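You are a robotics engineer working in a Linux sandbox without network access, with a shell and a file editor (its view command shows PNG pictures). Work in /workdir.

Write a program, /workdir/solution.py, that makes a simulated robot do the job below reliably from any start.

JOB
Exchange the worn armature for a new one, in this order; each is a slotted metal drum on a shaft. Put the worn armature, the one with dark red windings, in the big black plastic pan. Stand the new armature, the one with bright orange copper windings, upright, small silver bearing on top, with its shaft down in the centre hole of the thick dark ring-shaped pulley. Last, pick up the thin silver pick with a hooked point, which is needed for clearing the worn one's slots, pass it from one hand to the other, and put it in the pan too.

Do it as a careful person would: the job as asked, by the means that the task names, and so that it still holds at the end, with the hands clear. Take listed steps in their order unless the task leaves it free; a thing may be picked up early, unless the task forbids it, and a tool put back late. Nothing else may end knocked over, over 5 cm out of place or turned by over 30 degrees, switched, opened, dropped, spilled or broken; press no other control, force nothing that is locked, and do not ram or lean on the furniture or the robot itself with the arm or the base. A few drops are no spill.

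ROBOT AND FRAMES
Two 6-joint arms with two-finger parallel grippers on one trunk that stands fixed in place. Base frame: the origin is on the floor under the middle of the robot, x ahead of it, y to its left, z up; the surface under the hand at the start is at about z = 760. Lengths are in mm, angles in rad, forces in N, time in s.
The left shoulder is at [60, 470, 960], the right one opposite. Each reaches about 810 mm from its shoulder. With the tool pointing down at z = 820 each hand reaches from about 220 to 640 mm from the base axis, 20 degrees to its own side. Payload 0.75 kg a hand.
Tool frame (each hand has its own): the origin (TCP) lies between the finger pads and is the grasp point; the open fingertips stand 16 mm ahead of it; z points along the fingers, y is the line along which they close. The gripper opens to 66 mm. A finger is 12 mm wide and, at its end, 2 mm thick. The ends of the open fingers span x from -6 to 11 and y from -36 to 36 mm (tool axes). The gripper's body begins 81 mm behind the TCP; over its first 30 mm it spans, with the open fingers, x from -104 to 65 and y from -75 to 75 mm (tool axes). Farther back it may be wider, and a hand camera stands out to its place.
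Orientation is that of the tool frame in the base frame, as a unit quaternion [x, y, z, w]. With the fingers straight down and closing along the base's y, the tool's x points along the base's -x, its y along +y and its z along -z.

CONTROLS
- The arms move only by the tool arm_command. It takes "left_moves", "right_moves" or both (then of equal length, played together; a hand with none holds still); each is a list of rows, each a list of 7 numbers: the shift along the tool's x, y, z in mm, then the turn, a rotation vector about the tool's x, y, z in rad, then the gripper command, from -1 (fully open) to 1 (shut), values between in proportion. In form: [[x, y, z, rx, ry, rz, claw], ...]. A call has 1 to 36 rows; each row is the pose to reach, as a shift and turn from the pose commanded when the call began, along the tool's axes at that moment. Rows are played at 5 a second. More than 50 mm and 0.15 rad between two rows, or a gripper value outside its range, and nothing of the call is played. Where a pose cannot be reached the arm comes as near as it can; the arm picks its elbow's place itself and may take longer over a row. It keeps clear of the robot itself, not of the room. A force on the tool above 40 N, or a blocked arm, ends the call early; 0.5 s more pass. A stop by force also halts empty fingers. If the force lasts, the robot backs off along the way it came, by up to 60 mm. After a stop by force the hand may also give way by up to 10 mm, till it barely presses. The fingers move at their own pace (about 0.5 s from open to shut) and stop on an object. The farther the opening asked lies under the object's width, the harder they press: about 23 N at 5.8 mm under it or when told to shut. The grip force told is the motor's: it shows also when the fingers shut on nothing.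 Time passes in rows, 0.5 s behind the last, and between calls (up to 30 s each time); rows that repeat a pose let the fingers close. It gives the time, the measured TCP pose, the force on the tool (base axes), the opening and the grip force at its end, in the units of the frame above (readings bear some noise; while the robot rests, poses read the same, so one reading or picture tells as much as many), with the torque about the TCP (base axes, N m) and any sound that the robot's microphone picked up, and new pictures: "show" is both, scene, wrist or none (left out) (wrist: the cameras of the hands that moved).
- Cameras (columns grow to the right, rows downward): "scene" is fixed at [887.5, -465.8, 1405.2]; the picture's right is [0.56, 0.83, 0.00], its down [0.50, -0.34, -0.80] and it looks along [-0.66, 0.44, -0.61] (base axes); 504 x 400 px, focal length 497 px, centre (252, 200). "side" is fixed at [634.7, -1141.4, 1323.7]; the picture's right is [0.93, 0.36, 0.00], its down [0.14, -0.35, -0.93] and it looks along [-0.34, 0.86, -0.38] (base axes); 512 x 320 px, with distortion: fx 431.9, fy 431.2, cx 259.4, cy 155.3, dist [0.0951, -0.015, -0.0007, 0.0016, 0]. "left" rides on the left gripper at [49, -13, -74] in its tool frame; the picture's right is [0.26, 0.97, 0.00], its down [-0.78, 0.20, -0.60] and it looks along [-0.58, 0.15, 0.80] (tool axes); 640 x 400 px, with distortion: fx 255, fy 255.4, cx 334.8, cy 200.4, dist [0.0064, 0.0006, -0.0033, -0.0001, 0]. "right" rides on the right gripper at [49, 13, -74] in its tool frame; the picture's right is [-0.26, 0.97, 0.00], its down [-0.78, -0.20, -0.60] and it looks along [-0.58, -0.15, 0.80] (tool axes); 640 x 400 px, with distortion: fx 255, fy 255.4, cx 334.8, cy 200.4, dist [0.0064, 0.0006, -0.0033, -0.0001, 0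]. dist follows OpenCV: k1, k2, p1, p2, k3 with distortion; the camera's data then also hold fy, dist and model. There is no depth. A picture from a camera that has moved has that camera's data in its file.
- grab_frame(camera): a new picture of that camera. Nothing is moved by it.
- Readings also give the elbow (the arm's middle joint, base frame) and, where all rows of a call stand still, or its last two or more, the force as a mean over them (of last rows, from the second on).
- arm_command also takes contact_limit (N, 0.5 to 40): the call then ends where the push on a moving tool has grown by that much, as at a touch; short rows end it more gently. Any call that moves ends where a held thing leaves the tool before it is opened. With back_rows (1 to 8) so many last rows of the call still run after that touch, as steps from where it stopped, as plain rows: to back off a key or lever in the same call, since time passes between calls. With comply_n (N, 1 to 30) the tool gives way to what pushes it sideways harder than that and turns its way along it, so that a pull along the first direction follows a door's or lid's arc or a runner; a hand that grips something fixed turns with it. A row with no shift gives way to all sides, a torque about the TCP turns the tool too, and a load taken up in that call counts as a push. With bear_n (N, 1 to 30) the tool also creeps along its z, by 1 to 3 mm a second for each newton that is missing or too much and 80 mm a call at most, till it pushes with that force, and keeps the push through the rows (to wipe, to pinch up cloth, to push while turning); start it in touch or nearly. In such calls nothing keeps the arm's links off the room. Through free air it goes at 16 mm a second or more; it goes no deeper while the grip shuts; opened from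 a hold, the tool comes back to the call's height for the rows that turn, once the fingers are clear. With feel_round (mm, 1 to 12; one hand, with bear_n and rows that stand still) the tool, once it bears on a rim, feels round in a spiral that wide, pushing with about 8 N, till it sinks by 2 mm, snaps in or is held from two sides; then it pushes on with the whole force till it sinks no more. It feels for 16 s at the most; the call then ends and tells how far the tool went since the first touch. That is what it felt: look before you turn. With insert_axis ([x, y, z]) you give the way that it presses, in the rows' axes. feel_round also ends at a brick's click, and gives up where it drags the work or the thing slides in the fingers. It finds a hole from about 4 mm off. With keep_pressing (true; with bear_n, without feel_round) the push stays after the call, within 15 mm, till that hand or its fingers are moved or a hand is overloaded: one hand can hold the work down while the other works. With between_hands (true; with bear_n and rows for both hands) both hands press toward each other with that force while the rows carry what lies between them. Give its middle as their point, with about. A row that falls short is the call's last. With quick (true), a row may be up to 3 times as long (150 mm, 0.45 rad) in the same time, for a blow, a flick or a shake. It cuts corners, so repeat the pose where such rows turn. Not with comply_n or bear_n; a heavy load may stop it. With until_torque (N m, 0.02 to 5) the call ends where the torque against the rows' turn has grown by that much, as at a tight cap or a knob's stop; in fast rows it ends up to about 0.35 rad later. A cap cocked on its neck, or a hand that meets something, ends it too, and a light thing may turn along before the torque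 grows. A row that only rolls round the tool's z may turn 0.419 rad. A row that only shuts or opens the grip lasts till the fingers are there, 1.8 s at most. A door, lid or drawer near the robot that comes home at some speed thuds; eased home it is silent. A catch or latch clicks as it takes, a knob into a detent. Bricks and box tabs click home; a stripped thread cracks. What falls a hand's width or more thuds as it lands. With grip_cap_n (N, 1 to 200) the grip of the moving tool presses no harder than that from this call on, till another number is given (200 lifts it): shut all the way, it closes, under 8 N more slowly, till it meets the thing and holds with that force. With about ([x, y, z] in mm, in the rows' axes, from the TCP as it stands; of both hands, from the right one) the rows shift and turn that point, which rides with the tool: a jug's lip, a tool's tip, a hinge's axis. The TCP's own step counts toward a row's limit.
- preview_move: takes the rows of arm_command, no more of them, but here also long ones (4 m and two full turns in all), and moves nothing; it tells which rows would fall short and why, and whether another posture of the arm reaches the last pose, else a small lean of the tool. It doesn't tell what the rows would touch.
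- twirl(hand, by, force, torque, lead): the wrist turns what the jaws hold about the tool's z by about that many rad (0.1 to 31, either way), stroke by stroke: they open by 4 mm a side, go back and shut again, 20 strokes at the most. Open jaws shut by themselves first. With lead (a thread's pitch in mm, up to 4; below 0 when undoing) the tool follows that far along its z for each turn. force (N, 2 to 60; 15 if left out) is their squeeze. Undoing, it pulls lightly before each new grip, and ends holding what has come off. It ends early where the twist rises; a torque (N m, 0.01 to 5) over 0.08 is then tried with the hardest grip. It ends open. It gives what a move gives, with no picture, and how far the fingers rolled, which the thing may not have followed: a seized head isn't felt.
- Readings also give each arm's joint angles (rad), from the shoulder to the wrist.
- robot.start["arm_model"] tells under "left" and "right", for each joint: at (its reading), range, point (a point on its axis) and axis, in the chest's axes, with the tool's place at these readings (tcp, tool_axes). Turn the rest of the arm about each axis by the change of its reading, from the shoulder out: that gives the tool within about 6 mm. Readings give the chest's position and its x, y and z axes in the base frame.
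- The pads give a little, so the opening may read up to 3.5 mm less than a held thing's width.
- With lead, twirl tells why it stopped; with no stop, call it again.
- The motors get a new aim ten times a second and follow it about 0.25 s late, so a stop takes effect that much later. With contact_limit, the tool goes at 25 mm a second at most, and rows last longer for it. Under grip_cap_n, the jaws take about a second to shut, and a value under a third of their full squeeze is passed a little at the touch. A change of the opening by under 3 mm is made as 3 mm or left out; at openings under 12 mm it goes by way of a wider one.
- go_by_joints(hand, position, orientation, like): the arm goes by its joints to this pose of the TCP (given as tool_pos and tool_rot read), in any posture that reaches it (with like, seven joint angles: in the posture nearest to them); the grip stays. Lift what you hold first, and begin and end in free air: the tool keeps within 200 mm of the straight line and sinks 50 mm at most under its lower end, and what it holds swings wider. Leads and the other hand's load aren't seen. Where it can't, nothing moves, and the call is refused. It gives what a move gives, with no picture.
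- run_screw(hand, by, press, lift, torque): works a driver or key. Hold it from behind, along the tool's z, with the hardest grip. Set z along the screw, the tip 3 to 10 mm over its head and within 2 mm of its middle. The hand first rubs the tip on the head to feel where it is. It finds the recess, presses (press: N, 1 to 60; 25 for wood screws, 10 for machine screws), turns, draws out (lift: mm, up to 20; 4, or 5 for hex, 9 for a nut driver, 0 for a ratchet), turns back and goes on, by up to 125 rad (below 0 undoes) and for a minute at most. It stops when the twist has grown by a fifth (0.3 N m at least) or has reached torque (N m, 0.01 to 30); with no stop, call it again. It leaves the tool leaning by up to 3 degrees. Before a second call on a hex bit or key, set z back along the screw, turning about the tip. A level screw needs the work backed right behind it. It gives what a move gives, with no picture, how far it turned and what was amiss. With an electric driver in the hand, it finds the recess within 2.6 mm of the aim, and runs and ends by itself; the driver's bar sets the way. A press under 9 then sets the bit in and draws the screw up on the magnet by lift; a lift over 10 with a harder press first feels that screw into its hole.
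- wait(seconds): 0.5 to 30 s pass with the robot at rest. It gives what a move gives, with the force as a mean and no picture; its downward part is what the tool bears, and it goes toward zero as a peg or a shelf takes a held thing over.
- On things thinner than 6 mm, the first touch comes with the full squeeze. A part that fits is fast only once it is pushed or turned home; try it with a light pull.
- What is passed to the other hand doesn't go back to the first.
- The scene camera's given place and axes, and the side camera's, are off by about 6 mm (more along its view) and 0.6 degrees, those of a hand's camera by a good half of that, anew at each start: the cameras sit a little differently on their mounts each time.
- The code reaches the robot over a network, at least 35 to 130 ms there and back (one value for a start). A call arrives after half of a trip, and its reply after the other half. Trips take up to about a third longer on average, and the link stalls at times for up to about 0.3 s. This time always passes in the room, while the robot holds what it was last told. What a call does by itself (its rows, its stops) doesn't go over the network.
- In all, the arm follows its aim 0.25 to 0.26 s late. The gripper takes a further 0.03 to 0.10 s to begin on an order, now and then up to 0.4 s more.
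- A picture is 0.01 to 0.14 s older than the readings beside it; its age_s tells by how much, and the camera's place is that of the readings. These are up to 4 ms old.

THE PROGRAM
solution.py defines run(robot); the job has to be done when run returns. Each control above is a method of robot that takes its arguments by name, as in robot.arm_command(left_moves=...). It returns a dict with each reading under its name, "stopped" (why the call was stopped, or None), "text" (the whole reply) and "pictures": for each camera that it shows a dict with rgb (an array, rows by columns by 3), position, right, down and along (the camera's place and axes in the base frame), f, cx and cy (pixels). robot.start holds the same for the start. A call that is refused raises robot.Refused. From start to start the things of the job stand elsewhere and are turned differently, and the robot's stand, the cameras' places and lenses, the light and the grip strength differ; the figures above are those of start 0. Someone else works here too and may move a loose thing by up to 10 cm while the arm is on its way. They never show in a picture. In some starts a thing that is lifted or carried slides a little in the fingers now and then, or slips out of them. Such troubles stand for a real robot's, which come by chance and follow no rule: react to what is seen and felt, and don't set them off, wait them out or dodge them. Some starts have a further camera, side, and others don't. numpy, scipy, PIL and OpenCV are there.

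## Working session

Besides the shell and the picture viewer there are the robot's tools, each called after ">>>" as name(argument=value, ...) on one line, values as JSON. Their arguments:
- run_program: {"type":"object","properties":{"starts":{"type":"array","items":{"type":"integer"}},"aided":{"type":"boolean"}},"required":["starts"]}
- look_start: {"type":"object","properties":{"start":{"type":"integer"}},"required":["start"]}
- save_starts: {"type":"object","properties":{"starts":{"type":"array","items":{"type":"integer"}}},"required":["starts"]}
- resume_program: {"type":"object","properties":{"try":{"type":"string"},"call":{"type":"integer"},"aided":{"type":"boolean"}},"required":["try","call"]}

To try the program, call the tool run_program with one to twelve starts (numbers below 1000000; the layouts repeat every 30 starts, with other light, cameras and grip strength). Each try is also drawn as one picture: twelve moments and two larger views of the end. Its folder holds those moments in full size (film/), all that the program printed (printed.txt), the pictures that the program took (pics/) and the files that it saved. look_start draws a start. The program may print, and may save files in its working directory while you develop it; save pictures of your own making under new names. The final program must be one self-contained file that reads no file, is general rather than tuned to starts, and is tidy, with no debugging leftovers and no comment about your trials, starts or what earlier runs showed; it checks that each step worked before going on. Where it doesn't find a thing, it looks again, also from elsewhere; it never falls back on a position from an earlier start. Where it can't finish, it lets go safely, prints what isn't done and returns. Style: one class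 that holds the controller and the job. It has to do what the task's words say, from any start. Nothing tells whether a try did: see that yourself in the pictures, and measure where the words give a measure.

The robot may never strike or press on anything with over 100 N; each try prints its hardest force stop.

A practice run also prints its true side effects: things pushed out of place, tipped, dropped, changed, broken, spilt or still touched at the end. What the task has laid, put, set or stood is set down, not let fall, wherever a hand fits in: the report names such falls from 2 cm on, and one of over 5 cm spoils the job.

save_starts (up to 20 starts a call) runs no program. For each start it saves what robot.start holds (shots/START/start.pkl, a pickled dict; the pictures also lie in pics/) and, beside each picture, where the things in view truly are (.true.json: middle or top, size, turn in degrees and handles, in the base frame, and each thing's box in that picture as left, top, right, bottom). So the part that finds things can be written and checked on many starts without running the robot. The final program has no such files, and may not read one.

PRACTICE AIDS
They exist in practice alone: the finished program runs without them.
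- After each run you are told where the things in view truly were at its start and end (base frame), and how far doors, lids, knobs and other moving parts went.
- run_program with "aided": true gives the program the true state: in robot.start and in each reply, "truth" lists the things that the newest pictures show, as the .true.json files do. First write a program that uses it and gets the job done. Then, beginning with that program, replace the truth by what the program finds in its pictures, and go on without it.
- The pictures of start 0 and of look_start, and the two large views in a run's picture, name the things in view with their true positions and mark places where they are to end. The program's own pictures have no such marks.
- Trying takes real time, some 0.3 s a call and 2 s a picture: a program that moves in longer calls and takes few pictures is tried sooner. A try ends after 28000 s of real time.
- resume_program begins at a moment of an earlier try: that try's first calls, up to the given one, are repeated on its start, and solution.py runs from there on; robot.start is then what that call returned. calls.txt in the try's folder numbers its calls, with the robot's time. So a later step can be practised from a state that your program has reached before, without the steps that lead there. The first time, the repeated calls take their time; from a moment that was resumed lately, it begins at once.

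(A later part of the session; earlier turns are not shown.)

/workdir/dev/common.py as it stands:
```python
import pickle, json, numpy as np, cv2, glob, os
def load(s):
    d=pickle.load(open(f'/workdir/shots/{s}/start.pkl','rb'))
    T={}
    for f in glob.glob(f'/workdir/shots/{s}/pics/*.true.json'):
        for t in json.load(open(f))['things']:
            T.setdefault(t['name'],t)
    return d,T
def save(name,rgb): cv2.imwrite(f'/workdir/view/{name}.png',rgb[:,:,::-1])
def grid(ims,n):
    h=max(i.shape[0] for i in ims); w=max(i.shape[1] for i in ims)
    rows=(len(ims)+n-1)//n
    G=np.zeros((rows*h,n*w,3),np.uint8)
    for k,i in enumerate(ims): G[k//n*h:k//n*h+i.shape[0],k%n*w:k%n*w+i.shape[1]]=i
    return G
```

View /workdir/view/scenes0.png

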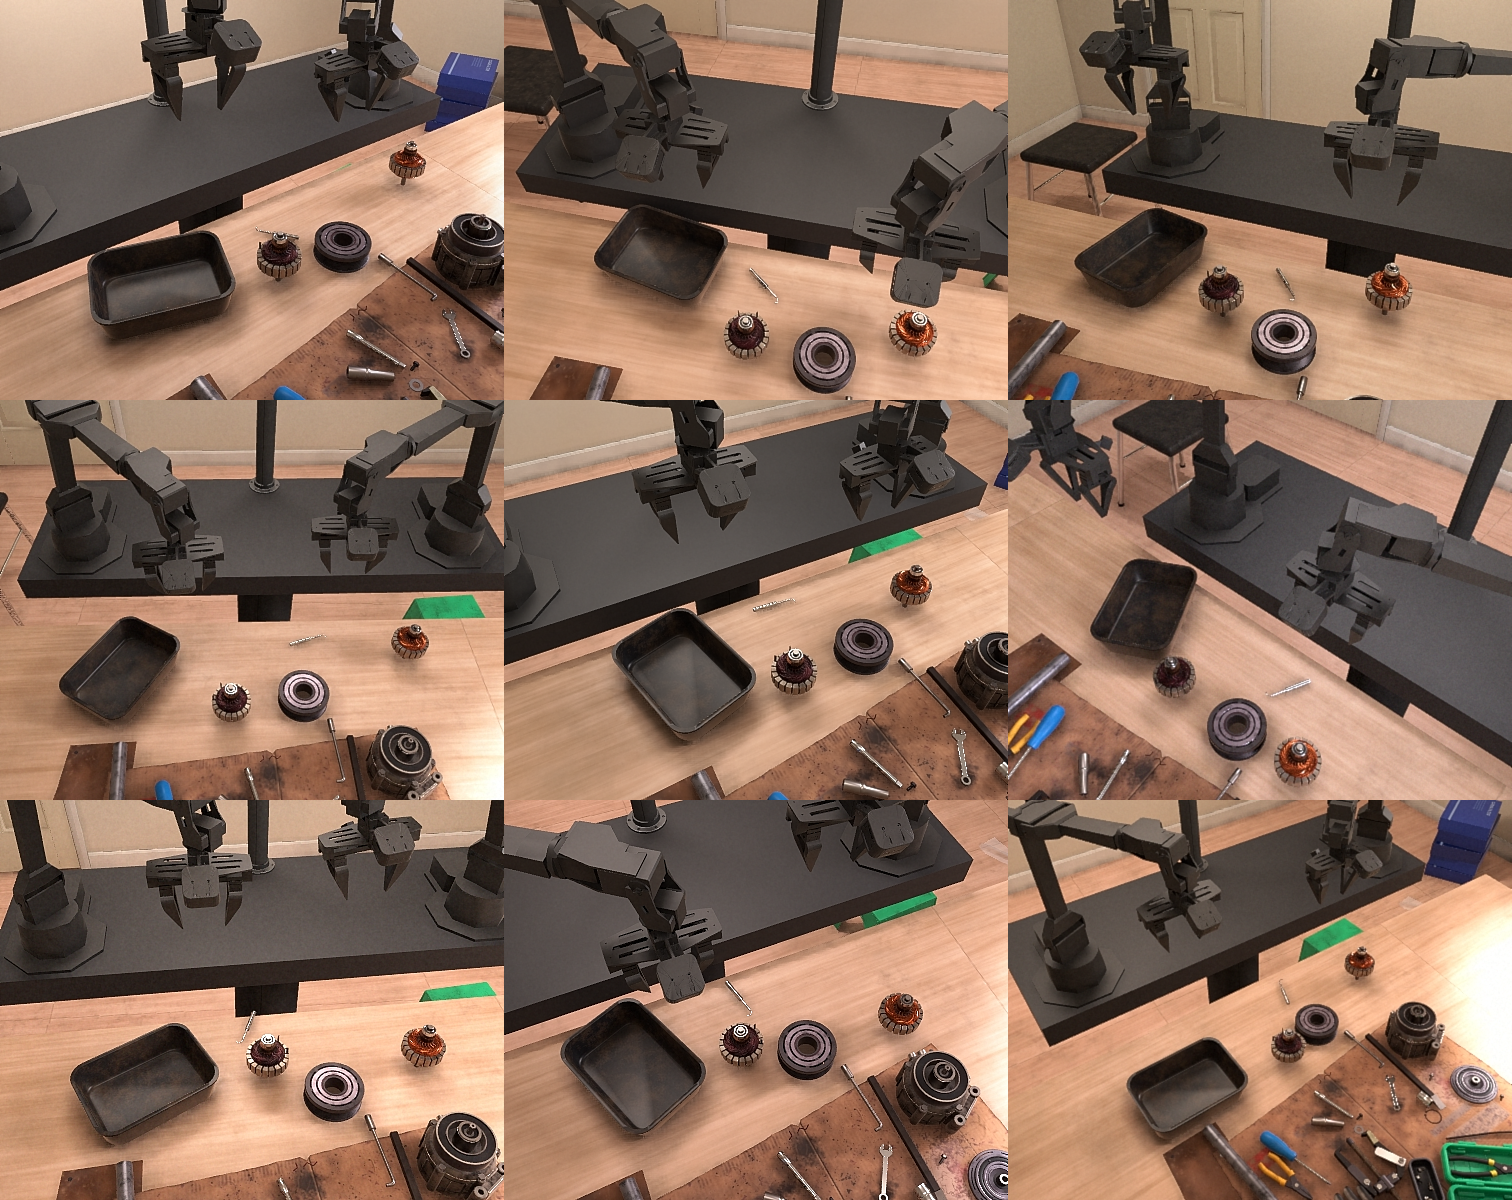

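View /workdir/view/scenes1.png

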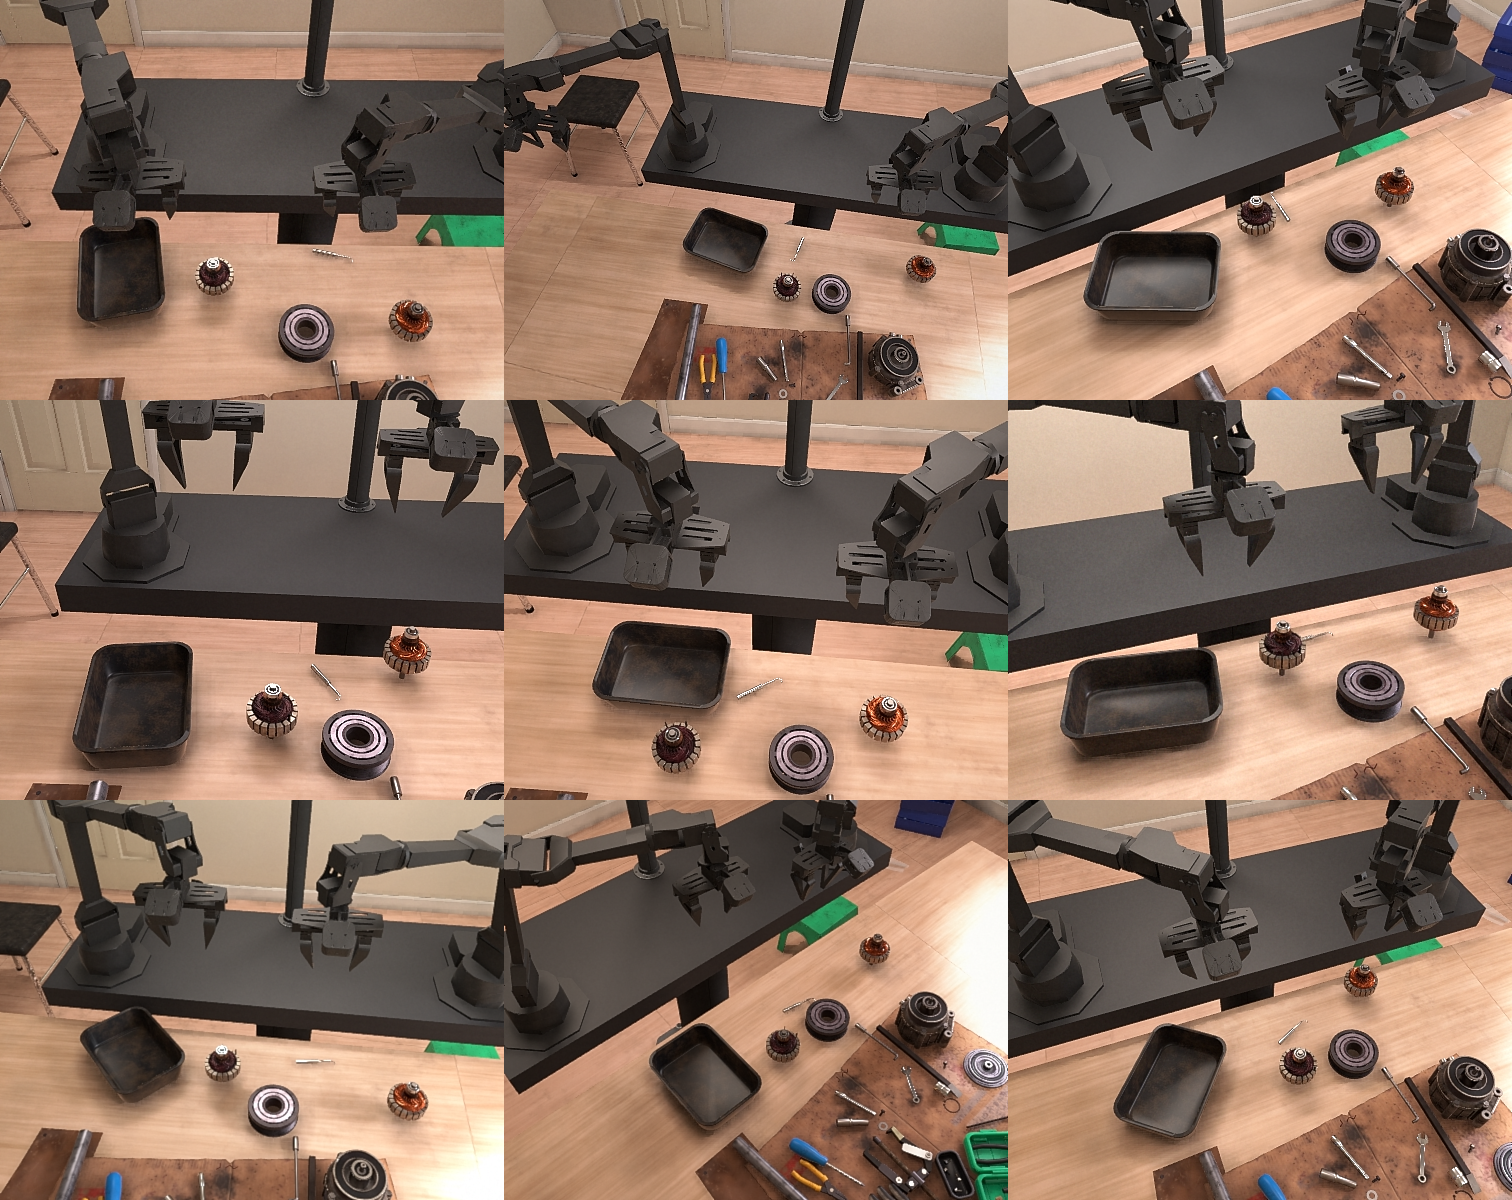

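```bash
cd /workdir/dev; python3 -c "
from common import *
ims=[]
for s in [1,3,4]:
    d,T=load(s)
    ims+= [d['pictures']['right']['rgb'],d['pictures']['left']['rgb']]
save('wr',grid(ims,2))
ims=[]
for s in [0,12,14,20,2,24]:
    d,T=load(s)
    for cam in ['scene']:
        tt=json.load(open(f'../shots/{s}/pics/000_{cam}.true.json'))['things']
        for t in tt:
            if t['name'] in('armature','new armature','pulley','hook pick'):
                b=t['box']; cx=(b[0]+b[2])//2; cy=(b[1]+b[3])//2
                im=cv2.getRectSubPix(d['pictures'][cam]['rgb'],(80,80),(cx,cy))
                ims.append(cv2.resize(im,None,fx=3,fy=3,interpolation=cv2.INTER_CUBIC))
save('crops',grid(ims,6))
"
```

```text
(no output)
```

View /workdir/view/wr.png

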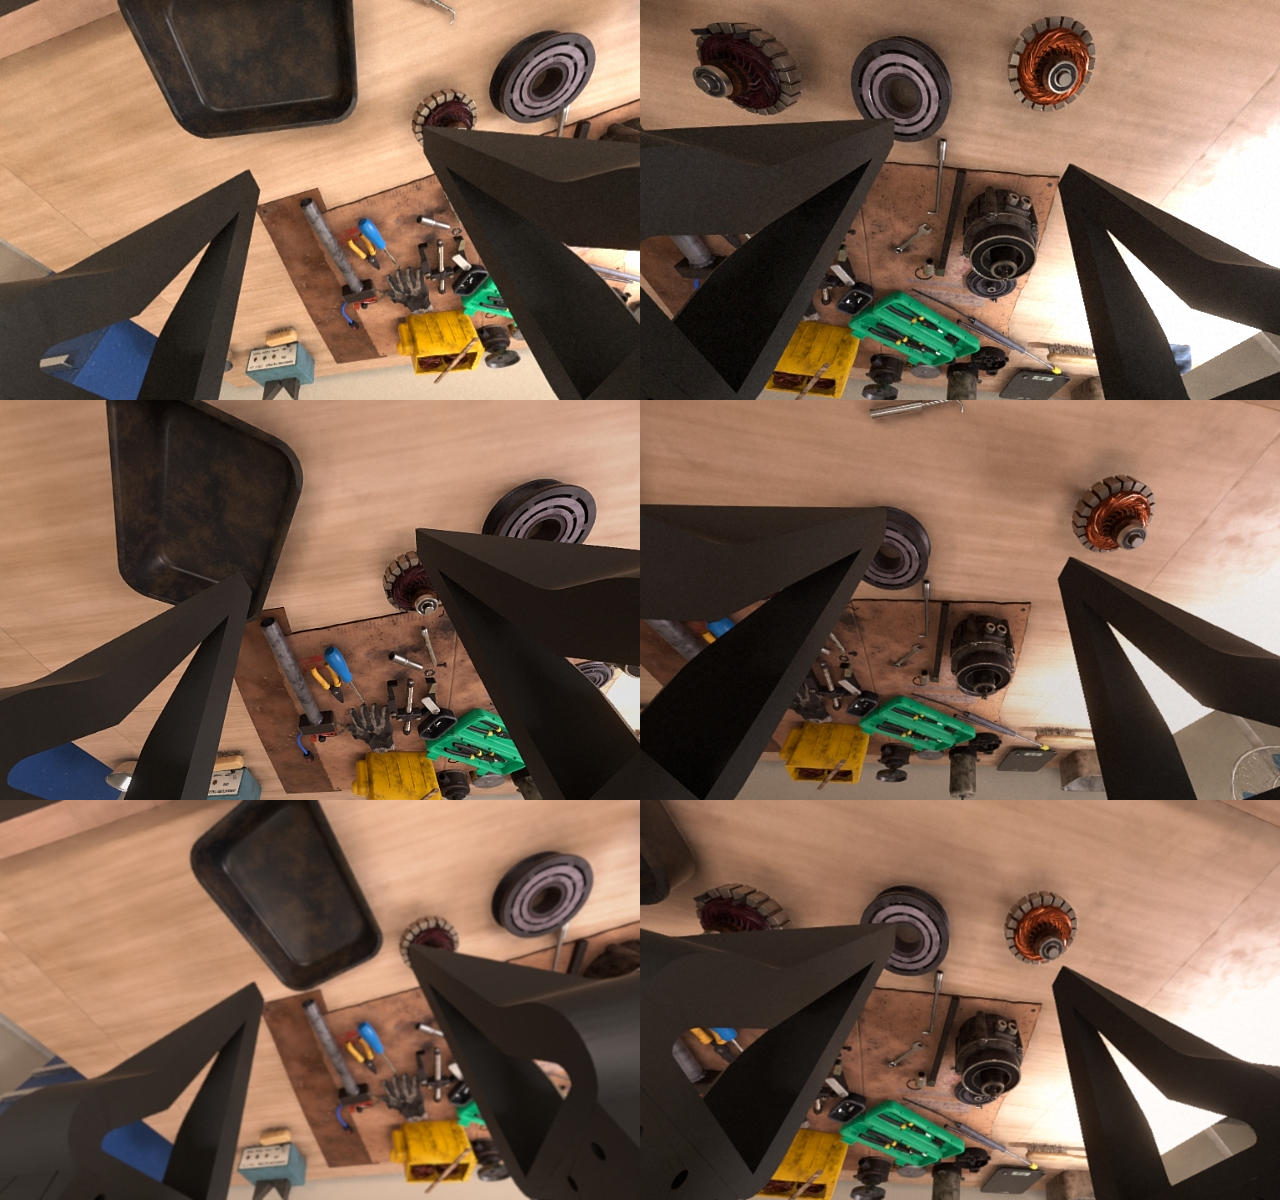

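View /workdir/view/crops.png

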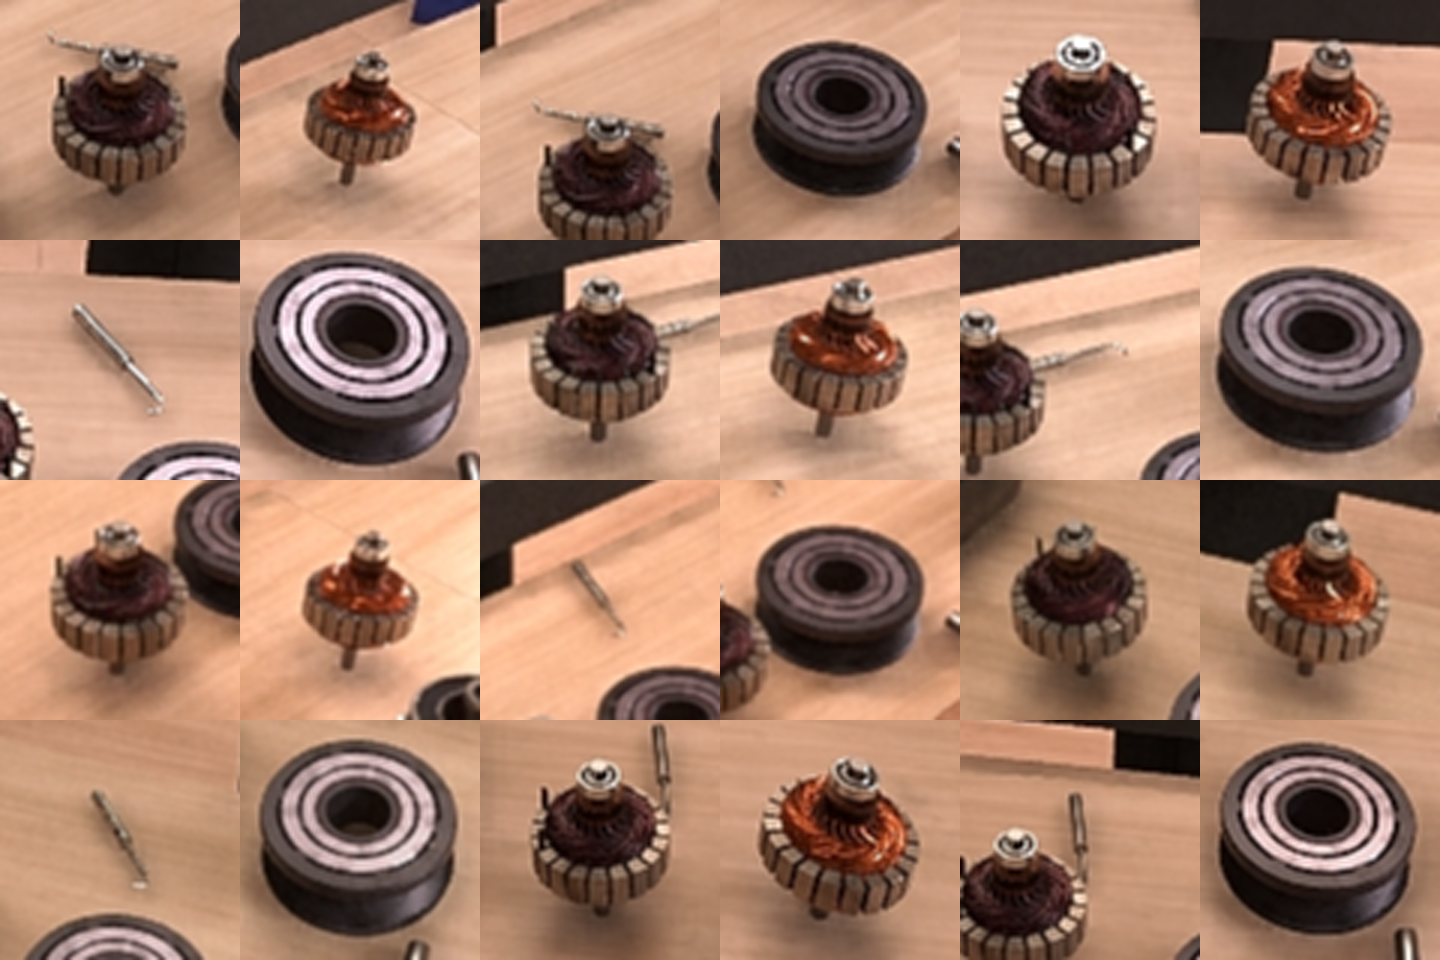

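```bash
cd /workdir; cat > dev/base.py <<'E'
import pickle
import numpy as np
from scipy.spatial.transform import Rotation as Rot

DOWN = np.diag([-1.0, 1.0, -1.0])
def rz(a): return Rot.from_rotvec([0,0,a]).as_matrix()
def rv(v): return Rot.from_rotvec(v).as_matrix()

class Base:
    def __init__(s, robot):
        s.r = robot; s.last = robot.start; s.log=[('start',None,robot.start)]
        s.cmd = {h: s.pose(h) for h in ('left','right')}
        s.claw = {'left':-1.0,'right':-1.0}
        s.truth={}
        s.note(robot.start)
    def note(s,rep):
        t=rep.get('truth')
        if t:
            for x in (t['things'] if isinstance(t,dict) and 'things' in t else t):
                if isinstance(x,dict): s.truth[x['name']]=x
    def pose(s,h):
        return np.array(s.last[h+'_tool_pos'],float), Rot.from_quat(s.last[h+'_tool_rot']).as_matrix()
    def move(s, tag='', speed=40, turn=0.12, hold=0, show=None, **kw):
        tg={h:kw.pop(h) for h in ('left','right') if h in kw}
        n=1; d={}
        for h,(p,R,c) in tg.items():
            p0,R0=s.cmd[h]
            p=p0 if p is None else np.array(p,float); R=R0 if R is None else R
            d[h]=(R0.T@(p-p0), Rot.from_matrix(R0.T@R).as_rotvec(), s.claw[h] if c is None else c,p,R)
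            n=max(n,int(np.ceil(np.linalg.norm(d[h][0])/speed)),int(np.ceil(np.linalg.norm(d[h][1])/turn)))
        n=min(n,36-hold)
        for h in d:
            kw[h+'_moves']=[[float(x) for x in (*(d[h][0]*min(1,k/n)),*(d[h][1]*min(1,k/n)),d[h][2])] for k in range(1,n+1+hold)]
        if show: kw['show']=show
        rep=s.r.arm_command(**kw)
        s.last=rep; s.note(rep)
        for h in d:
            s.cmd[h]=(d[h][3],d[h][4]); s.claw[h]=d[h][2]
            p,R=s.pose(h)
            print(tag,h,'t',rep['t'],'cmd',np.round(d[h][3],1),'err',np.round(p-d[h][3],1),np.round(np.degrees(Rot.from_matrix(R@d[h][4].T).as_rotvec()),2),'F',rep[h+'_ft_force'],'gap',rep[h+'_finger_gap'],rep[h+'_grasp_force'],rep['stopped'])
            if rep['stopped']: s.cmd[h]=(p,R); print(rep['text'])
        s.log.append((tag,{h:s.cmd[h] for h in s.cmd},rep))
        return rep
    def dump(s,name='log.pkl'):
        pickle.dump([(a,b,dict(c)) for a,b,c in s.log],open(name,'wb'))
E
cat > dev/exp1.py <<'E'
def run(robot):
    b=Base(robot)
    print(type(robot.start['truth']), str(robot.start['truth'])[:600])
    print([m for m in dir(robot) if not m.startswith('_')])
    T=b.truth
    na=np.array(T['new armature']['centre']); wa=np.array(T['armature']['centre']); pu=np.array(T['pulley']['centre']); pk=np.array(T['hook pick']['centre'])
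    r=robot.preview_move(left_moves=[[0,0,0,0,0,0,-1],[0,0,100,0,0,0,-1],[-600,0,100,0,0,0,-1]]); print(r)
    r=b.move('still',left=(None,None,None),right=(None,None,None),hold=2,show='both'); print(r['text']); print(r.keys())
    r=robot.grab_frame(camera='side'); print(r['text'], r.keys())
    for z in (1010,960,920,895):
        b.move('over%d'%z,left=([na[0],na[1],z],DOWN,-1),right=([wa[0],wa[1],z],DOWN,-1),show='both',hold=1)
    for c in (0,0.4,1,-1):
        b.move('claw%.1f'%c,left=([na[0],na[1],920],DOWN,c),right=([wa[0],wa[1],920],DOWN,c),show='wrist',hold=3)
    b.move('up',left=([na[0],na[1],960],DOWN,-1),right=([wa[0],wa[1]-150,980],DOWN,-1))
    for z in (960,900,860,830):
        b.move('pulley%d'%z,left=([pu[0],pu[1],z],DOWN,-1),show='both',hold=1)
    b.move('up',left=([pu[0],pu[1],960],DOWN,-1))
    for z in (960,900,860):
        b.move('pick%d'%z,left=([pk[0],pk[1],z],DOWN,-1),show='wrist',hold=1)
    b.move('up',left=([pk[0],pk[1],960],DOWN,-1))
    # side view of the new armature
    b.move('up',left=([na[0]+20,na[1]-130,960],rz(np.pi/2)@DOWN,-1),show='wrist',hold=1)
    b.move('side',left=([na[0]+20,na[1]-90,850],rz(np.pi/2)@rv([0,-0.5,0])@DOWN,-1),show='wrist',hold=1)
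    b.move('side',left=([na[0]+20,na[1]-70,810],rz(np.pi/2)@rv([0,-0.7,0])@DOWN,-1),show='both',hold=1)
    b.dump()
E
cat dev/base.py dev/exp1.py > solution.py
```

```text
(no output)
```

>>> run_program(starts=[0], aided=true)

```text
start 0: the program ran to its end; ended at 33 s after 24 calls; force stops 0; side effects: none; picture: runs/003_start0/film.png
truly, at the start (base frame, mm): armature middle [409.0, -88.0, 815.0], turned 0.0 degrees; drain pan middle [332.0, -273.0, 789.0], turned 74.0 degrees; new armature middle [329.0, 314.0, 815.0], turned -54.0 degrees; pulley bore top [420.0, 50.0, 763.0], turned -90.0 degrees; hook pick middle [310.0, -19.0, 764.0], turned 41.0 degrees; new armature bearing middle [329.0, 314.0, 859.0], turned to -0.0 degrees (shut 0.0, open 360.0); pulley middle [420.0, 50.0, 778.0], turned -90.0 degrees; pulley bearing middle [420.0, 50.0, 781.0], turned to -0.0 degrees (shut 0.0, open 360.0); armature bearing middle [409.0, -88.0, 859.0], turned to -0.0 degrees (shut 0.0, open 360.0); slot wedge middle [398.0, -55.0, 814.0], turned 0.0 degrees; scorched slot wedge middle [376.0, -77.0, 829.0], turned 0.0 degrees; slot wedge middle [389.0, -60.0, 814.0], turned 0.0 degrees; slot wedge middle [409.0, -54.0, 814.0], turned 0.0 degrees; scorched slot wedge middle [381.0, -108.0, 829.0], turned 0.0 degrees; slot wedge middle [381.0, -68.0, 814.0], turned 0.0 degrees; compressor shaft middle [576.0, 204.0, 878.0], turned to -0.0 degrees (shut 0.0, open 360.0)
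truly, at the end (base frame, mm): armature middle [409.0, -88.0, 815.0], turned 0.0 degrees; drain pan middle [332.0, -273.0, 789.0], turned 74.0 degrees; new armature middle [383.0, 374.0, 796.0], turned -40.0 degrees; pulley bore top [420.0, 50.0, 763.0], turned -90.0 degrees; hook pick middle [310.0, -19.0, 764.0], turned 41.0 degrees; new armature bearing middle [357.0, 348.0, 771.0], turned to 5.9 degrees (shut 0.0, open 360.0); armature bearing middle [409.0, -88.0, 859.0], turned to -0.0 degrees (shut 0.0, open 360.0); slot wedge middle [409.0, -123.0, 814.0], turned 0.0 degrees; slot wedge middle [420.0, -121.0, 814.0], turned 0.0 degrees; slot wedge middle [398.0, -121.0, 814.0], turned 0.0 degrees; slot wedge middle [389.0, -116.0, 814.0], turned 0.0 degrees; pulley middle [420.0, 50.0, 778.0], turned -90.0 degrees; pulley bearing middle [420.0, 50.0, 781.0], turned to -0.0 degrees (shut 0.0, open 360.0); socket wrench middle [534.0, 100.0, 768.0], turned 4.0 degrees; compressor middle [580.0, 211.0, 820.0], turned -90.0 degrees; compressor shaft middle [576.0, 204.0, 878.0], turned to -0.0 degrees (shut 0.0, open 360.0)
truly, parts that move: new armature bearing turns from 0 (shut) to 360 (open) degrees: -0 at the start, -0 to 5.9 on the way, 5.9 at the end; pulley bearing turns from 0 (shut) to 360 (open) degrees: -0 at the start, -0 to -0 on the way, -0 at the end; armature bearing turns from 0 (shut) to 360 (open) degrees: -0 at the start, -0 to -0 on the way, -0 at the end; compressor shaft turns from 0 (shut) to 360 (open) degrees: -0 at the start, -0 to -0 on the way, -0 at the end
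0.0 None
claw0.0 right t 7.8 cmd [409. -88. 920.] err [-0.6 -0.6 -5.4] [-0.46  0.46  0.  ] F [-8.5, -9.5, -5.8] gap 33.0 0.1 None
claw0.4 left t 9.4 cmd [329. 314. 920.] err [-1.3  0.9 -5.6] [0.11 0.92 0.  ] F [-0.7, -0.2, -7.5] gap 19.9 0.0 None
claw0.4 right t 9.4 cmd [409. -88. 920.] err [-1.2 -0.8 -4.8] [-0.46  0.57  0.  ] F [-0.4, 0.4, -1.2] gap 19.9 0.1 None
claw1.0 left t 11.0 cmd [329. 314. 920.] err [-1.   0.8 -5.1] [ 0.    0.92 -0.11] F [0.8, -1.7, -7.6] gap 0.0 18.2 None
claw1.0 right t 11.0 cmd [409. -88. 920.] err [-0.9 -0.9 -4.6] [-0.57  0.46  0.  ] F [0.6, -0.3, 0.4] gap 0.0 17.7 None
claw-1.0 left t 12.8 cmd [329. 314. 920.] err [-0.4  0.9 -4.7] [0.  0.8 0. ] F [3.9, -3.8, -6.6] gap 65.7 0.1 None
claw-1.0 right t 12.8 cmd [409. -88. 920.] err [-1.1 -0.4 -4.4] [-0.46  0.46  0.  ] F [-2.4, -2.3, -1.0] gap 65.7 0.3 None
up left t 14.4 cmd [329. 314. 960.] err [-0.9  1.5 -6.6] [0.11 1.03 0.  ] F [0.8, -0.4, -9.2] gap 65.7 0.0 None
up right t 14.4 cmd [ 409. -238.  980.] err [ 3.7  5.2 -8.6] [-0.34  0.8   0.11] F [13.5, 10.5, -0.3] gap 65.7 0.0 None
pulley960 left t 16.6 cmd [420.  50. 960.] err [3.2 1.1 3.3] [-0.34 -0.23 -0.11] F [-17.4, 21.7, -7.8] gap 65.7 0.1 None
pulley900 left t 17.7 cmd [420.  50. 900.] err [ 2.6  0.7 -2.6] [ 0.23  0.34 -0.11] F [11.0, -10.9, 3.1] gap 65.7 0.0 None
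pulley860 left t 18.8 cmd [420.  50. 860.] err [ 2.7 -0.1  7.9] [-0.57 -0.34 -0.11] F [4.2, -4.3, 4.0] gap 65.7 0.2 None
pulley830 left t 19.8 cmd [420.  50. 830.] err [ 3.  -1.8  7.5] [-0.57 -0.34 -0.11] F [-0.3, -0.8, 4.9] gap 65.7 0.1 None
up left t 21.2 cmd [420.  50. 960.] err [  0.9   2.1 -17.6] [1.26 1.15 0.11] F [-2.2, 1.3, -6.3] gap 65.7 0.1 None
pick960 left t 22.8 cmd [310. -19. 960.] err [  1.8   1.6 -14.2] [ 1.38  0.46 -0.11] F [-2.9, 7.0, -7.8] gap 65.7 0.1 None
pick900 left t 24.0 cmd [310. -19. 900.] err [  0.    2.1 -13.1] [ 1.26  0.34 -0.11] F [11.6, -21.6, 1.0] gap 65.7 0.1 None
pick860 left t 25.0 cmd [310. -19. 860.] err [0.7 0.2 3.2] [-0.34 -0.34 -0.23] F [3.2, -7.3, 4.5] gap 65.7 0.1 None
up left t 26.2 cmd [310. -19. 960.] err [  0.2   2.1 -17.1] [1.6  0.46 0.  ] F [-0.2, 2.3, -6.2] gap 65.7 0.0 None
up left t 29.8 cmd [349. 184. 960.] err [ 0.4 -1.8 -7.3] [ 0.73  0.57 -0.65] F [11.8, -12.1, 0.8] gap 65.7 0.0 None
side left t 31.6 cmd [349. 224. 850.] err [0.6 0.7 4.6] [-0.73 -0.12  0.14] F [-7.3, 9.0, 1.9] gap 65.7 0.0 None
side left t 32.7 cmd [349. 244. 810.] err [0.6 0.6 4.9] [-0.78 -0.42  0.19] F [-8.5, 12.3, 3.5] gap 65.7 0.1 None
```

```bash
cd /workdir; ls runs/003_start0 runs/003_start0/pics | head -120 | tr '\n' ' '; head -c 6500 runs/003_start0/printed.txt; cat runs/003_start0/calls.txt | head -8
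```

```text
runs/003_start0: calls.txt film film.png log.pkl pics printed.txt solution.py  runs/003_start0/pics: 000_left.json 000_left.png 000_right.json 000_right.png 000_scene.json 000_scene.png 000_side.json 000_side.png 002_left.json 002_left.png 002_right.json 002_right.png 002_scene.json 002_scene.png 003_side.json 003_side.png 004_left.json 004_left.png 004_right.json 004_right.png 004_scene.json 004_scene.png 005_left.json 005_left.png 005_right.json 005_right.png 005_scene.json 005_scene.png 006_left.json 006_left.png 006_right.json 006_right.png 006_scene.json 006_scene.png 007_left.json 007_left.png 007_right.json 007_right.png 007_scene.json 007_scene.png 008_left.json 008_left.png 008_right.json 008_right.png 009_left.json 009_left.png 009_right.json 009_right.png 010_left.json 010_left.png 010_right.json 010_right.png 011_left.json 011_left.png 011_right.json 011_right.png 014_left.json 014_left.png 014_scene.json 014_scene.png 015_left.json 015_left.png 015_scene.json 015_scene.png 016_left.json 016_left.png 016_scene.json 016_scene.png 017_left.json 017_left.png 017_scene.json 017_scene.png 019_left.json 019_left.png 020_left.json 020_left.png 021_left.json 021_left.png 024_left.json 024_left.png 025_left.json 025_left.png 027_left.json 027_left.png 027_scene.json 027_scene.png <class 'list'> [{'name': 'armature', 'centre': [409.0, -88.0, 815.0], 'size': [76.0, 76.0, 110.0], 'yaw': 0.0, 'tilt': 0, 'foot_top_z': [760.0, 870.0]}, {'name': 'drain pan', 'centre': [332.0, -273.0, 789.0], 'size': [220.0, 160.0, 58.0], 'yaw': 74.0, 'tilt': 0, 'foot_top_z': [760.0, 818.0]}, {'name': 'new armature', 'centre': [329.0, 314.0, 815.0], 'size': [76.0, 76.0, 110.0], 'yaw': -54.0, 'tilt': 0, 'foot_top_z': [760.0, 870.0]}, {'name': 'pulley bore', 'top': [420.0, 50.0, 763.0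], 'size': [35.0, 35.0], 'yaw': -90.0}, {'name': 'hook pick', 'centre': [310.0, -19.0, 764.0], 'size': [89.0, 16.0, 9.0], 'yaw':
['Refused', 'start']
{'stopped': None, 'text': 'left hand would fall short: row 3 (row 3: the arm is stretched; short by 408.0 mm and 0.0 rad; no clear posture reaches the last pose from here)', 'left hand would fall short': 'row 3 (row 3: the arm is stretched; short by 408.0 mm and 0.0 rad; no clear posture reaches the last pose from here)', 'truth': [{'name': 'armature', 'centre': [409.0, -88.0, 815.0], 'size': [76.0, 76.0, 110.0], 'yaw': 0.0, 'tilt': 0, 'foot_top_z': [760.0, 870.0]}, {'name': 'drain pan', 'centre': [332.0, -273.0, 789.0], 'size': [220.0, 160.0, 58.0], 'yaw': 74.0, 'tilt': 0, 'foot_top_z': [760.0, 818.0]}, {'name': 'new armature', 'centre': [329.0, 314.0, 815.0], 'size': [76.0, 76.0, 110.0], 'yaw': -54.0, 'tilt': 0, 'foot_top_z': [760.0, 870.0]}, {'name': 'pulley bore', 'top': [420.0, 50.0, 763.0], 'size': [35.0, 35.0], 'yaw': -90.0}, {'name': 'hook pick', 'centre': [310.0, -19.0, 764.0], 'size': [89.0, 16.0, 9.0], 'yaw': 41.0, 'tilt': 0, 'foot_top_z': [760.0, 769.0]}, {'name': 'new armature bearing', 'centre': [329.0, 314.0, 859.0], 'moves': 'turns', 'axis': [0.0, 0.0, 1.0], 'pivot': [329.0, 314.0, 859.0], 'now': -0.0, 'shut_open': [0.0, 360.0]}, {'name': 'pulley', 'centre': [420.0, 50.0, 778.0], 'size': [104.0, 104.0, 36.0], 'yaw': -90.0, 'tilt': 0, 'foot_top_z': [760.0, 796.0]}, {'name': 'pulley bearing', 'centre': [420.0, 50.0, 781.0], 'moves': 'turns', 'axis': [0.0, 0.0, 1.0], 'pivot': [420.0, 50.0, 780.0], 'now': -0.0, 'shut_open': [0.0, 360.0]}, {'name': 'armature bearing', 'centre': [409.0, -88.0, 859.0], 'moves': 'turns', 'axis': [0.0, 0.0, 1.0], 'pivot': [409.0, -88.0, 859.0], 'now': -0.0, 'shut_open': [0.0, 360.0]},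 {'name': 'slot wedge', 'centre': [398.0, -55.0, 814.0], 'size': [3.0, 4.0, 20.0], 'yaw': 0.0, 'tilt': 0, 'foot_top_z': [804.0, 824.0]}, {'name': 'scorched slot wedge', 'centre': [376.0, -77.0, 829.0], 'size': [4.0, 3.0, 20.0], 'yaw': 0.0, 'tilt': 0, 'foot_top_z': [819.0, 839.0]}, {'name': 'slot wedge', 'centre': [389.0, -60.0, 814.0], 'size': [4.0, 4.0, 20.0], 'yaw': 0.0, 'tilt': 0, 'foot_top_z': [804.0, 824.0]}, {'name': 'slot wedge', 'centre': [409.0, -54.0, 814.0], 'size': [2.0, 4.0, 20.0], 'yaw': 0.0, 'tilt': 0, 'foot_top_z': [804.0, 824.0]}, {'name': 'scorched slot wedge', 'centre': [381.0, -108.0, 829.0], 'size': [4.0, 4.0, 20.0], 'yaw': 0.0, 'tilt': 0, 'foot_top_z': [819.0, 839.0]}, {'name': 'slot wedge', 'centre': [381.0, -68.0, 814.0], 'size': [4.0, 4.0, 20.0], 'yaw': 0.0, 'tilt': 0, 'foot_top_z': [804.0, 824.0]}, {'name': 'compressor shaft', 'centre': [576.0, 204.0, 878.0], 'moves': 'turns', 'axis': [0.0, 0.0, 1.0], 'pivot': [576.0, 204.0, 875.0], 'now': -0.0, 'shut_open': [0.0, 360.0]}], 'pictures': {}}
still left t 1.3 cmd [ 334.8  114.9 1008.9] err [-0.3  0.2  0.1] [0. 0. 0.] F [-3.1, 4.3, -2.6] gap 66.0 0.0 None
still right t 1.3 cmd [ 312.8 -166.2 1084.3] err [0. 0. 0.] [0.   0.   0.11] F [-0.5, -0.1, 1.0] gap 66.0 0.0 None
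t: 1.3
left_tool_pos: [334.5, 115.1, 1009.0]
left_tool_rot: [0.0, 1.0, 0.004, -0.004]
left_ft_force: [-3.1, 4.3, -2.6]
left_mean force: [-4.62, 4.75, -3.32]
left_ft_torque: [-0.18, -0.23, 0.02]
left_finger_gap: 66.0
left_grasp_force: 0.0
left_joint angles: [0.911, 0.323, 0.0, 1.304, 0.002, 1.527, 0.911]
left_elbow: [152.8, 350.0, 1226.0]
right_tool_pos: [312.8, -166.2, 1084.3]
right_tool_rot: [-0.001, 1.0, -0.003, -0.004]
right_ft_force: [-0.5, -0.1, 1.0]
right_mean force: [-0.29, 0.15, -0.05]
right_ft_torque: [0.05, -0.13, -0.01]
right_finger_gap: 66.0
right_grasp_force: 0.0
right_joint angles: [0.876, 0.134, 0.0, 1.319, 0.002, 1.696, 0.874]
right_elbow: [123.9, -394.1, 1249.1]
left joints allow a turn about the tool's z of: [3.84, -2.094]
right joints allow a turn about the tool's z of: [2.094, -3.84]
chest position: [-0.1, 0.0, 959.9]
chest axes: [[1.0, 0.0, 0.0], [0.0, 1.0, 0.0], [0.0, 0.0, 1.0]]
dict_keys(['stopped', 'text', 't', 'left_tool_pos', 'left_tool_rot', 'left_ft_force', 'left_mean force', 'left_ft_torque', 'left_finger_gap', 'left_grasp_force', 'left_joint angles', 'left_elbow', 'right_tool_pos', 'right_tool_rot', 'right_ft_force', 'right_mean force', 'right_ft_torque', 'right_finger_gap', 'right_grasp_force', 'right_joint angles', 'right_elbow', "left joints allow a turn about the tool's z of", "right joints allow a turn about the tool's z of", 'chest position', 'chest axes', 'truth', 'pictures'])
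taken dict_keys(['stopped', 'text', 'taken', 'truth', 'pictures'])
over1010 left t 3.1 cmd [ 329.  314. 1010.] err [ 0.2 -0.9 -3.6] [0.11 0.8  0.  ] F [11.9, -8.1, 3.7] gap 66.0 0.0 None
over1010 right t 3.1 cmd [ 409.  -88. 1010.] err [-0.8 -0.1  3.3] [ 0.23 -0.23  0.11] F [-17.0, -18.8, -9.6] gap 66.0 0.0 None
over960 left t 4.3 cmd [329. 314. 960.] err [0.3 0.4 5.4] [-0.69 -0.57  0.  ] F [0.7, -0.7, 5.0] gap 66.0 0.2 None
over960 right t 4.3 cmd [409. -88. 960.] err [ 0.2  0.7 -1.9] [-0.34  0.23  0.  ] F [8.9, 9.6, 6.1] gap 66.0 0.0 None
over920 left t 5.3 cmd [329. 314. 920.] err [ 0.7 -0.1  4.7] [-0.69 -0.57  0.  ] F [0.8, -0.3, 6.9] gap 66.0 0.0 None
over920 right t 5.3 cmd [409. -88. 920.] err [0.3 0.7 5.9] [ 0.46 -0.46  0.  ] F [2.3, 3.8, 6.1] gap 66.0 0.0 None
over895 left t 6.4 cmd [329. 314. 895.] err [ 2.4 -1.4  5.4] [-0.69 -0.57  0.  ] F [1.1, 0.0, 6.5] gap 66.0 0.1 None
over895 right t 6.4 cmd [409. -88. 895.] err [1.  1.3 8.9] [ 0.46 -0.46  0.  ] F [3.1, 3.4, 6.5] gap 66.0 0.0 None
claw0.0 left t 7.8 cmd [329. 314. 920.] err [-1.7  1.4 -6.9] [0.11 0.92 0.  ] F [1.5, 0.0, -8.2] gap 33.0 0.0 None
claw0.0 right t 7.8 cmd [409. -88. 920.] err [-0.6 -0.6 -5.4] [-0.46  0.46  0.  ] F [-8.5, -9.5, -5.8] gap 33.0 0.1 None
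claw0.4 left t 9.4 cmd [329. 314. 920.] err [-1.3  0.9 -5.6] [0.11 0.92 0.  ] F [-0.7, -0.2, -7.5] gap 19.9 0.0 None
claw0.4 right t 9.4 cmd [409. -88. 920.] err [-1.2 -0.8 -4.8] [-0.46  0.57  0.  ] F [-0.4, 0.4, -1.2] gap 19.9 0.1 None
claw1.0 left t 11.0 cmd [329.1 0.1 s preview_move
2 1.3 s arm_command
3 1.4 s grab_frame
4 3.1 s arm_command
5 4.3 s arm_command
6 5.3 s arm_command
7 6.4 s arm_command
8 7.8 s arm_command
```

View /workdir/runs/003_start0/film.png

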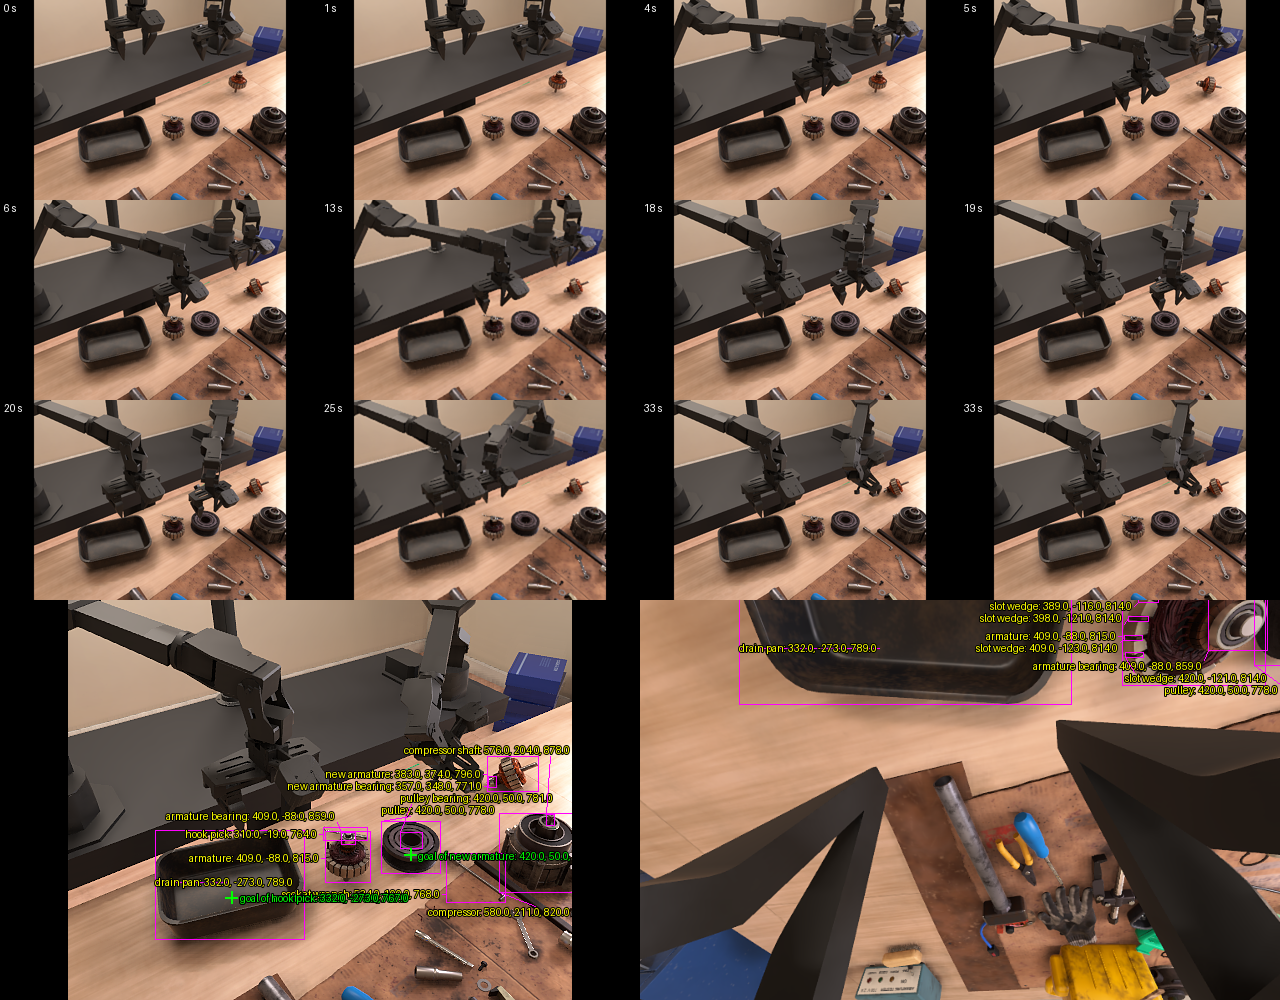

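```bash
cd /workdir/dev; cat >> common.py <<'E'
def rd(p): return cv2.imread(p)[:,:,::-1].copy()
def runpics(run,names): return [rd(f'/workdir/runs/{run}/pics/{n}.png') for n in names]
E
python3 -c "
from common import *
save('a',grid(runpics('003_start0',['004_left','004_right','005_left','005_right','006_left','006_right','007_left','007_right']),2))
L=pickle.load(open('../runs/003_start0/log.pkl','rb'))
for tag,c,r in L:
    print(tag,r['t'],[(t['centre'],t['tilt'],t['foot_top_z']) for t in r['truth'] if t['name']=='new armature'])
"
```

```text
start 0.0 [([329.0, 314.0, 815.0], 0, [760.0, 870.0])]
still 1.3 [([329.0, 314.0, 815.0], 0, [760.0, 870.0])]
over1010 3.1 [([329.0, 314.0, 815.0], 0, [760.0, 870.0])]
over960 4.3 [([329.0, 314.0, 815.0], 0, [760.0, 870.0])]
over920 5.3 [([377.0, 366.0, 801.0], 58, [736.0, 866.0])]
over895 6.4 [([383.0, 374.0, 796.0], 125, [731.0, 862.0])]
claw0.0 7.8 [([383.0, 374.0, 796.0], 125, [731.0, 862.0])]
claw0.4 9.4 [([383.0, 374.0, 796.0], 125, [731.0, 862.0])]
claw1.0 11.0 [([383.0, 374.0, 796.0], 125, [731.0, 862.0])]
claw-1.0 12.8 [([383.0, 374.0, 796.0], 125, [731.0, 862.0])]
up 14.4 [([383.0, 374.0, 796.0], 125, [731.0, 862.0])]
pulley960 16.6 [([383.0, 374.0, 796.0], 125, [731.0, 862.0])]
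pulley900 17.7 [([383.0, 374.0, 796.0], 125, [731.0, 862.0])]
pulley860 18.8 [([383.0, 374.0, 796.0], 125, [731.0, 862.0])]
pulley830 19.8 [([383.0, 374.0, 796.0], 125, [731.0, 862.0])]
up 21.2 [([383.0, 374.0, 796.0], 125, [731.0, 862.0])]
pick960 22.8 [([383.0, 374.0, 796.0], 125, [731.0, 862.0])]
pick900 24.0 [([383.0, 374.0, 796.0], 125, [731.0, 862.0])]
pick860 25.0 [([383.0, 374.0, 796.0], 125, [731.0, 862.0])]
up 26.2 [([383.0, 374.0, 796.0], 125, [731.0, 862.0])]
up 29.8 [([383.0, 374.0, 796.0], 125, [731.0, 862.0])]
side 31.6 [([383.0, 374.0, 796.0], 125, [731.0, 862.0])]
side 32.7 [([383.0, 374.0, 796.0], 125, [731.0, 862.0])]
```

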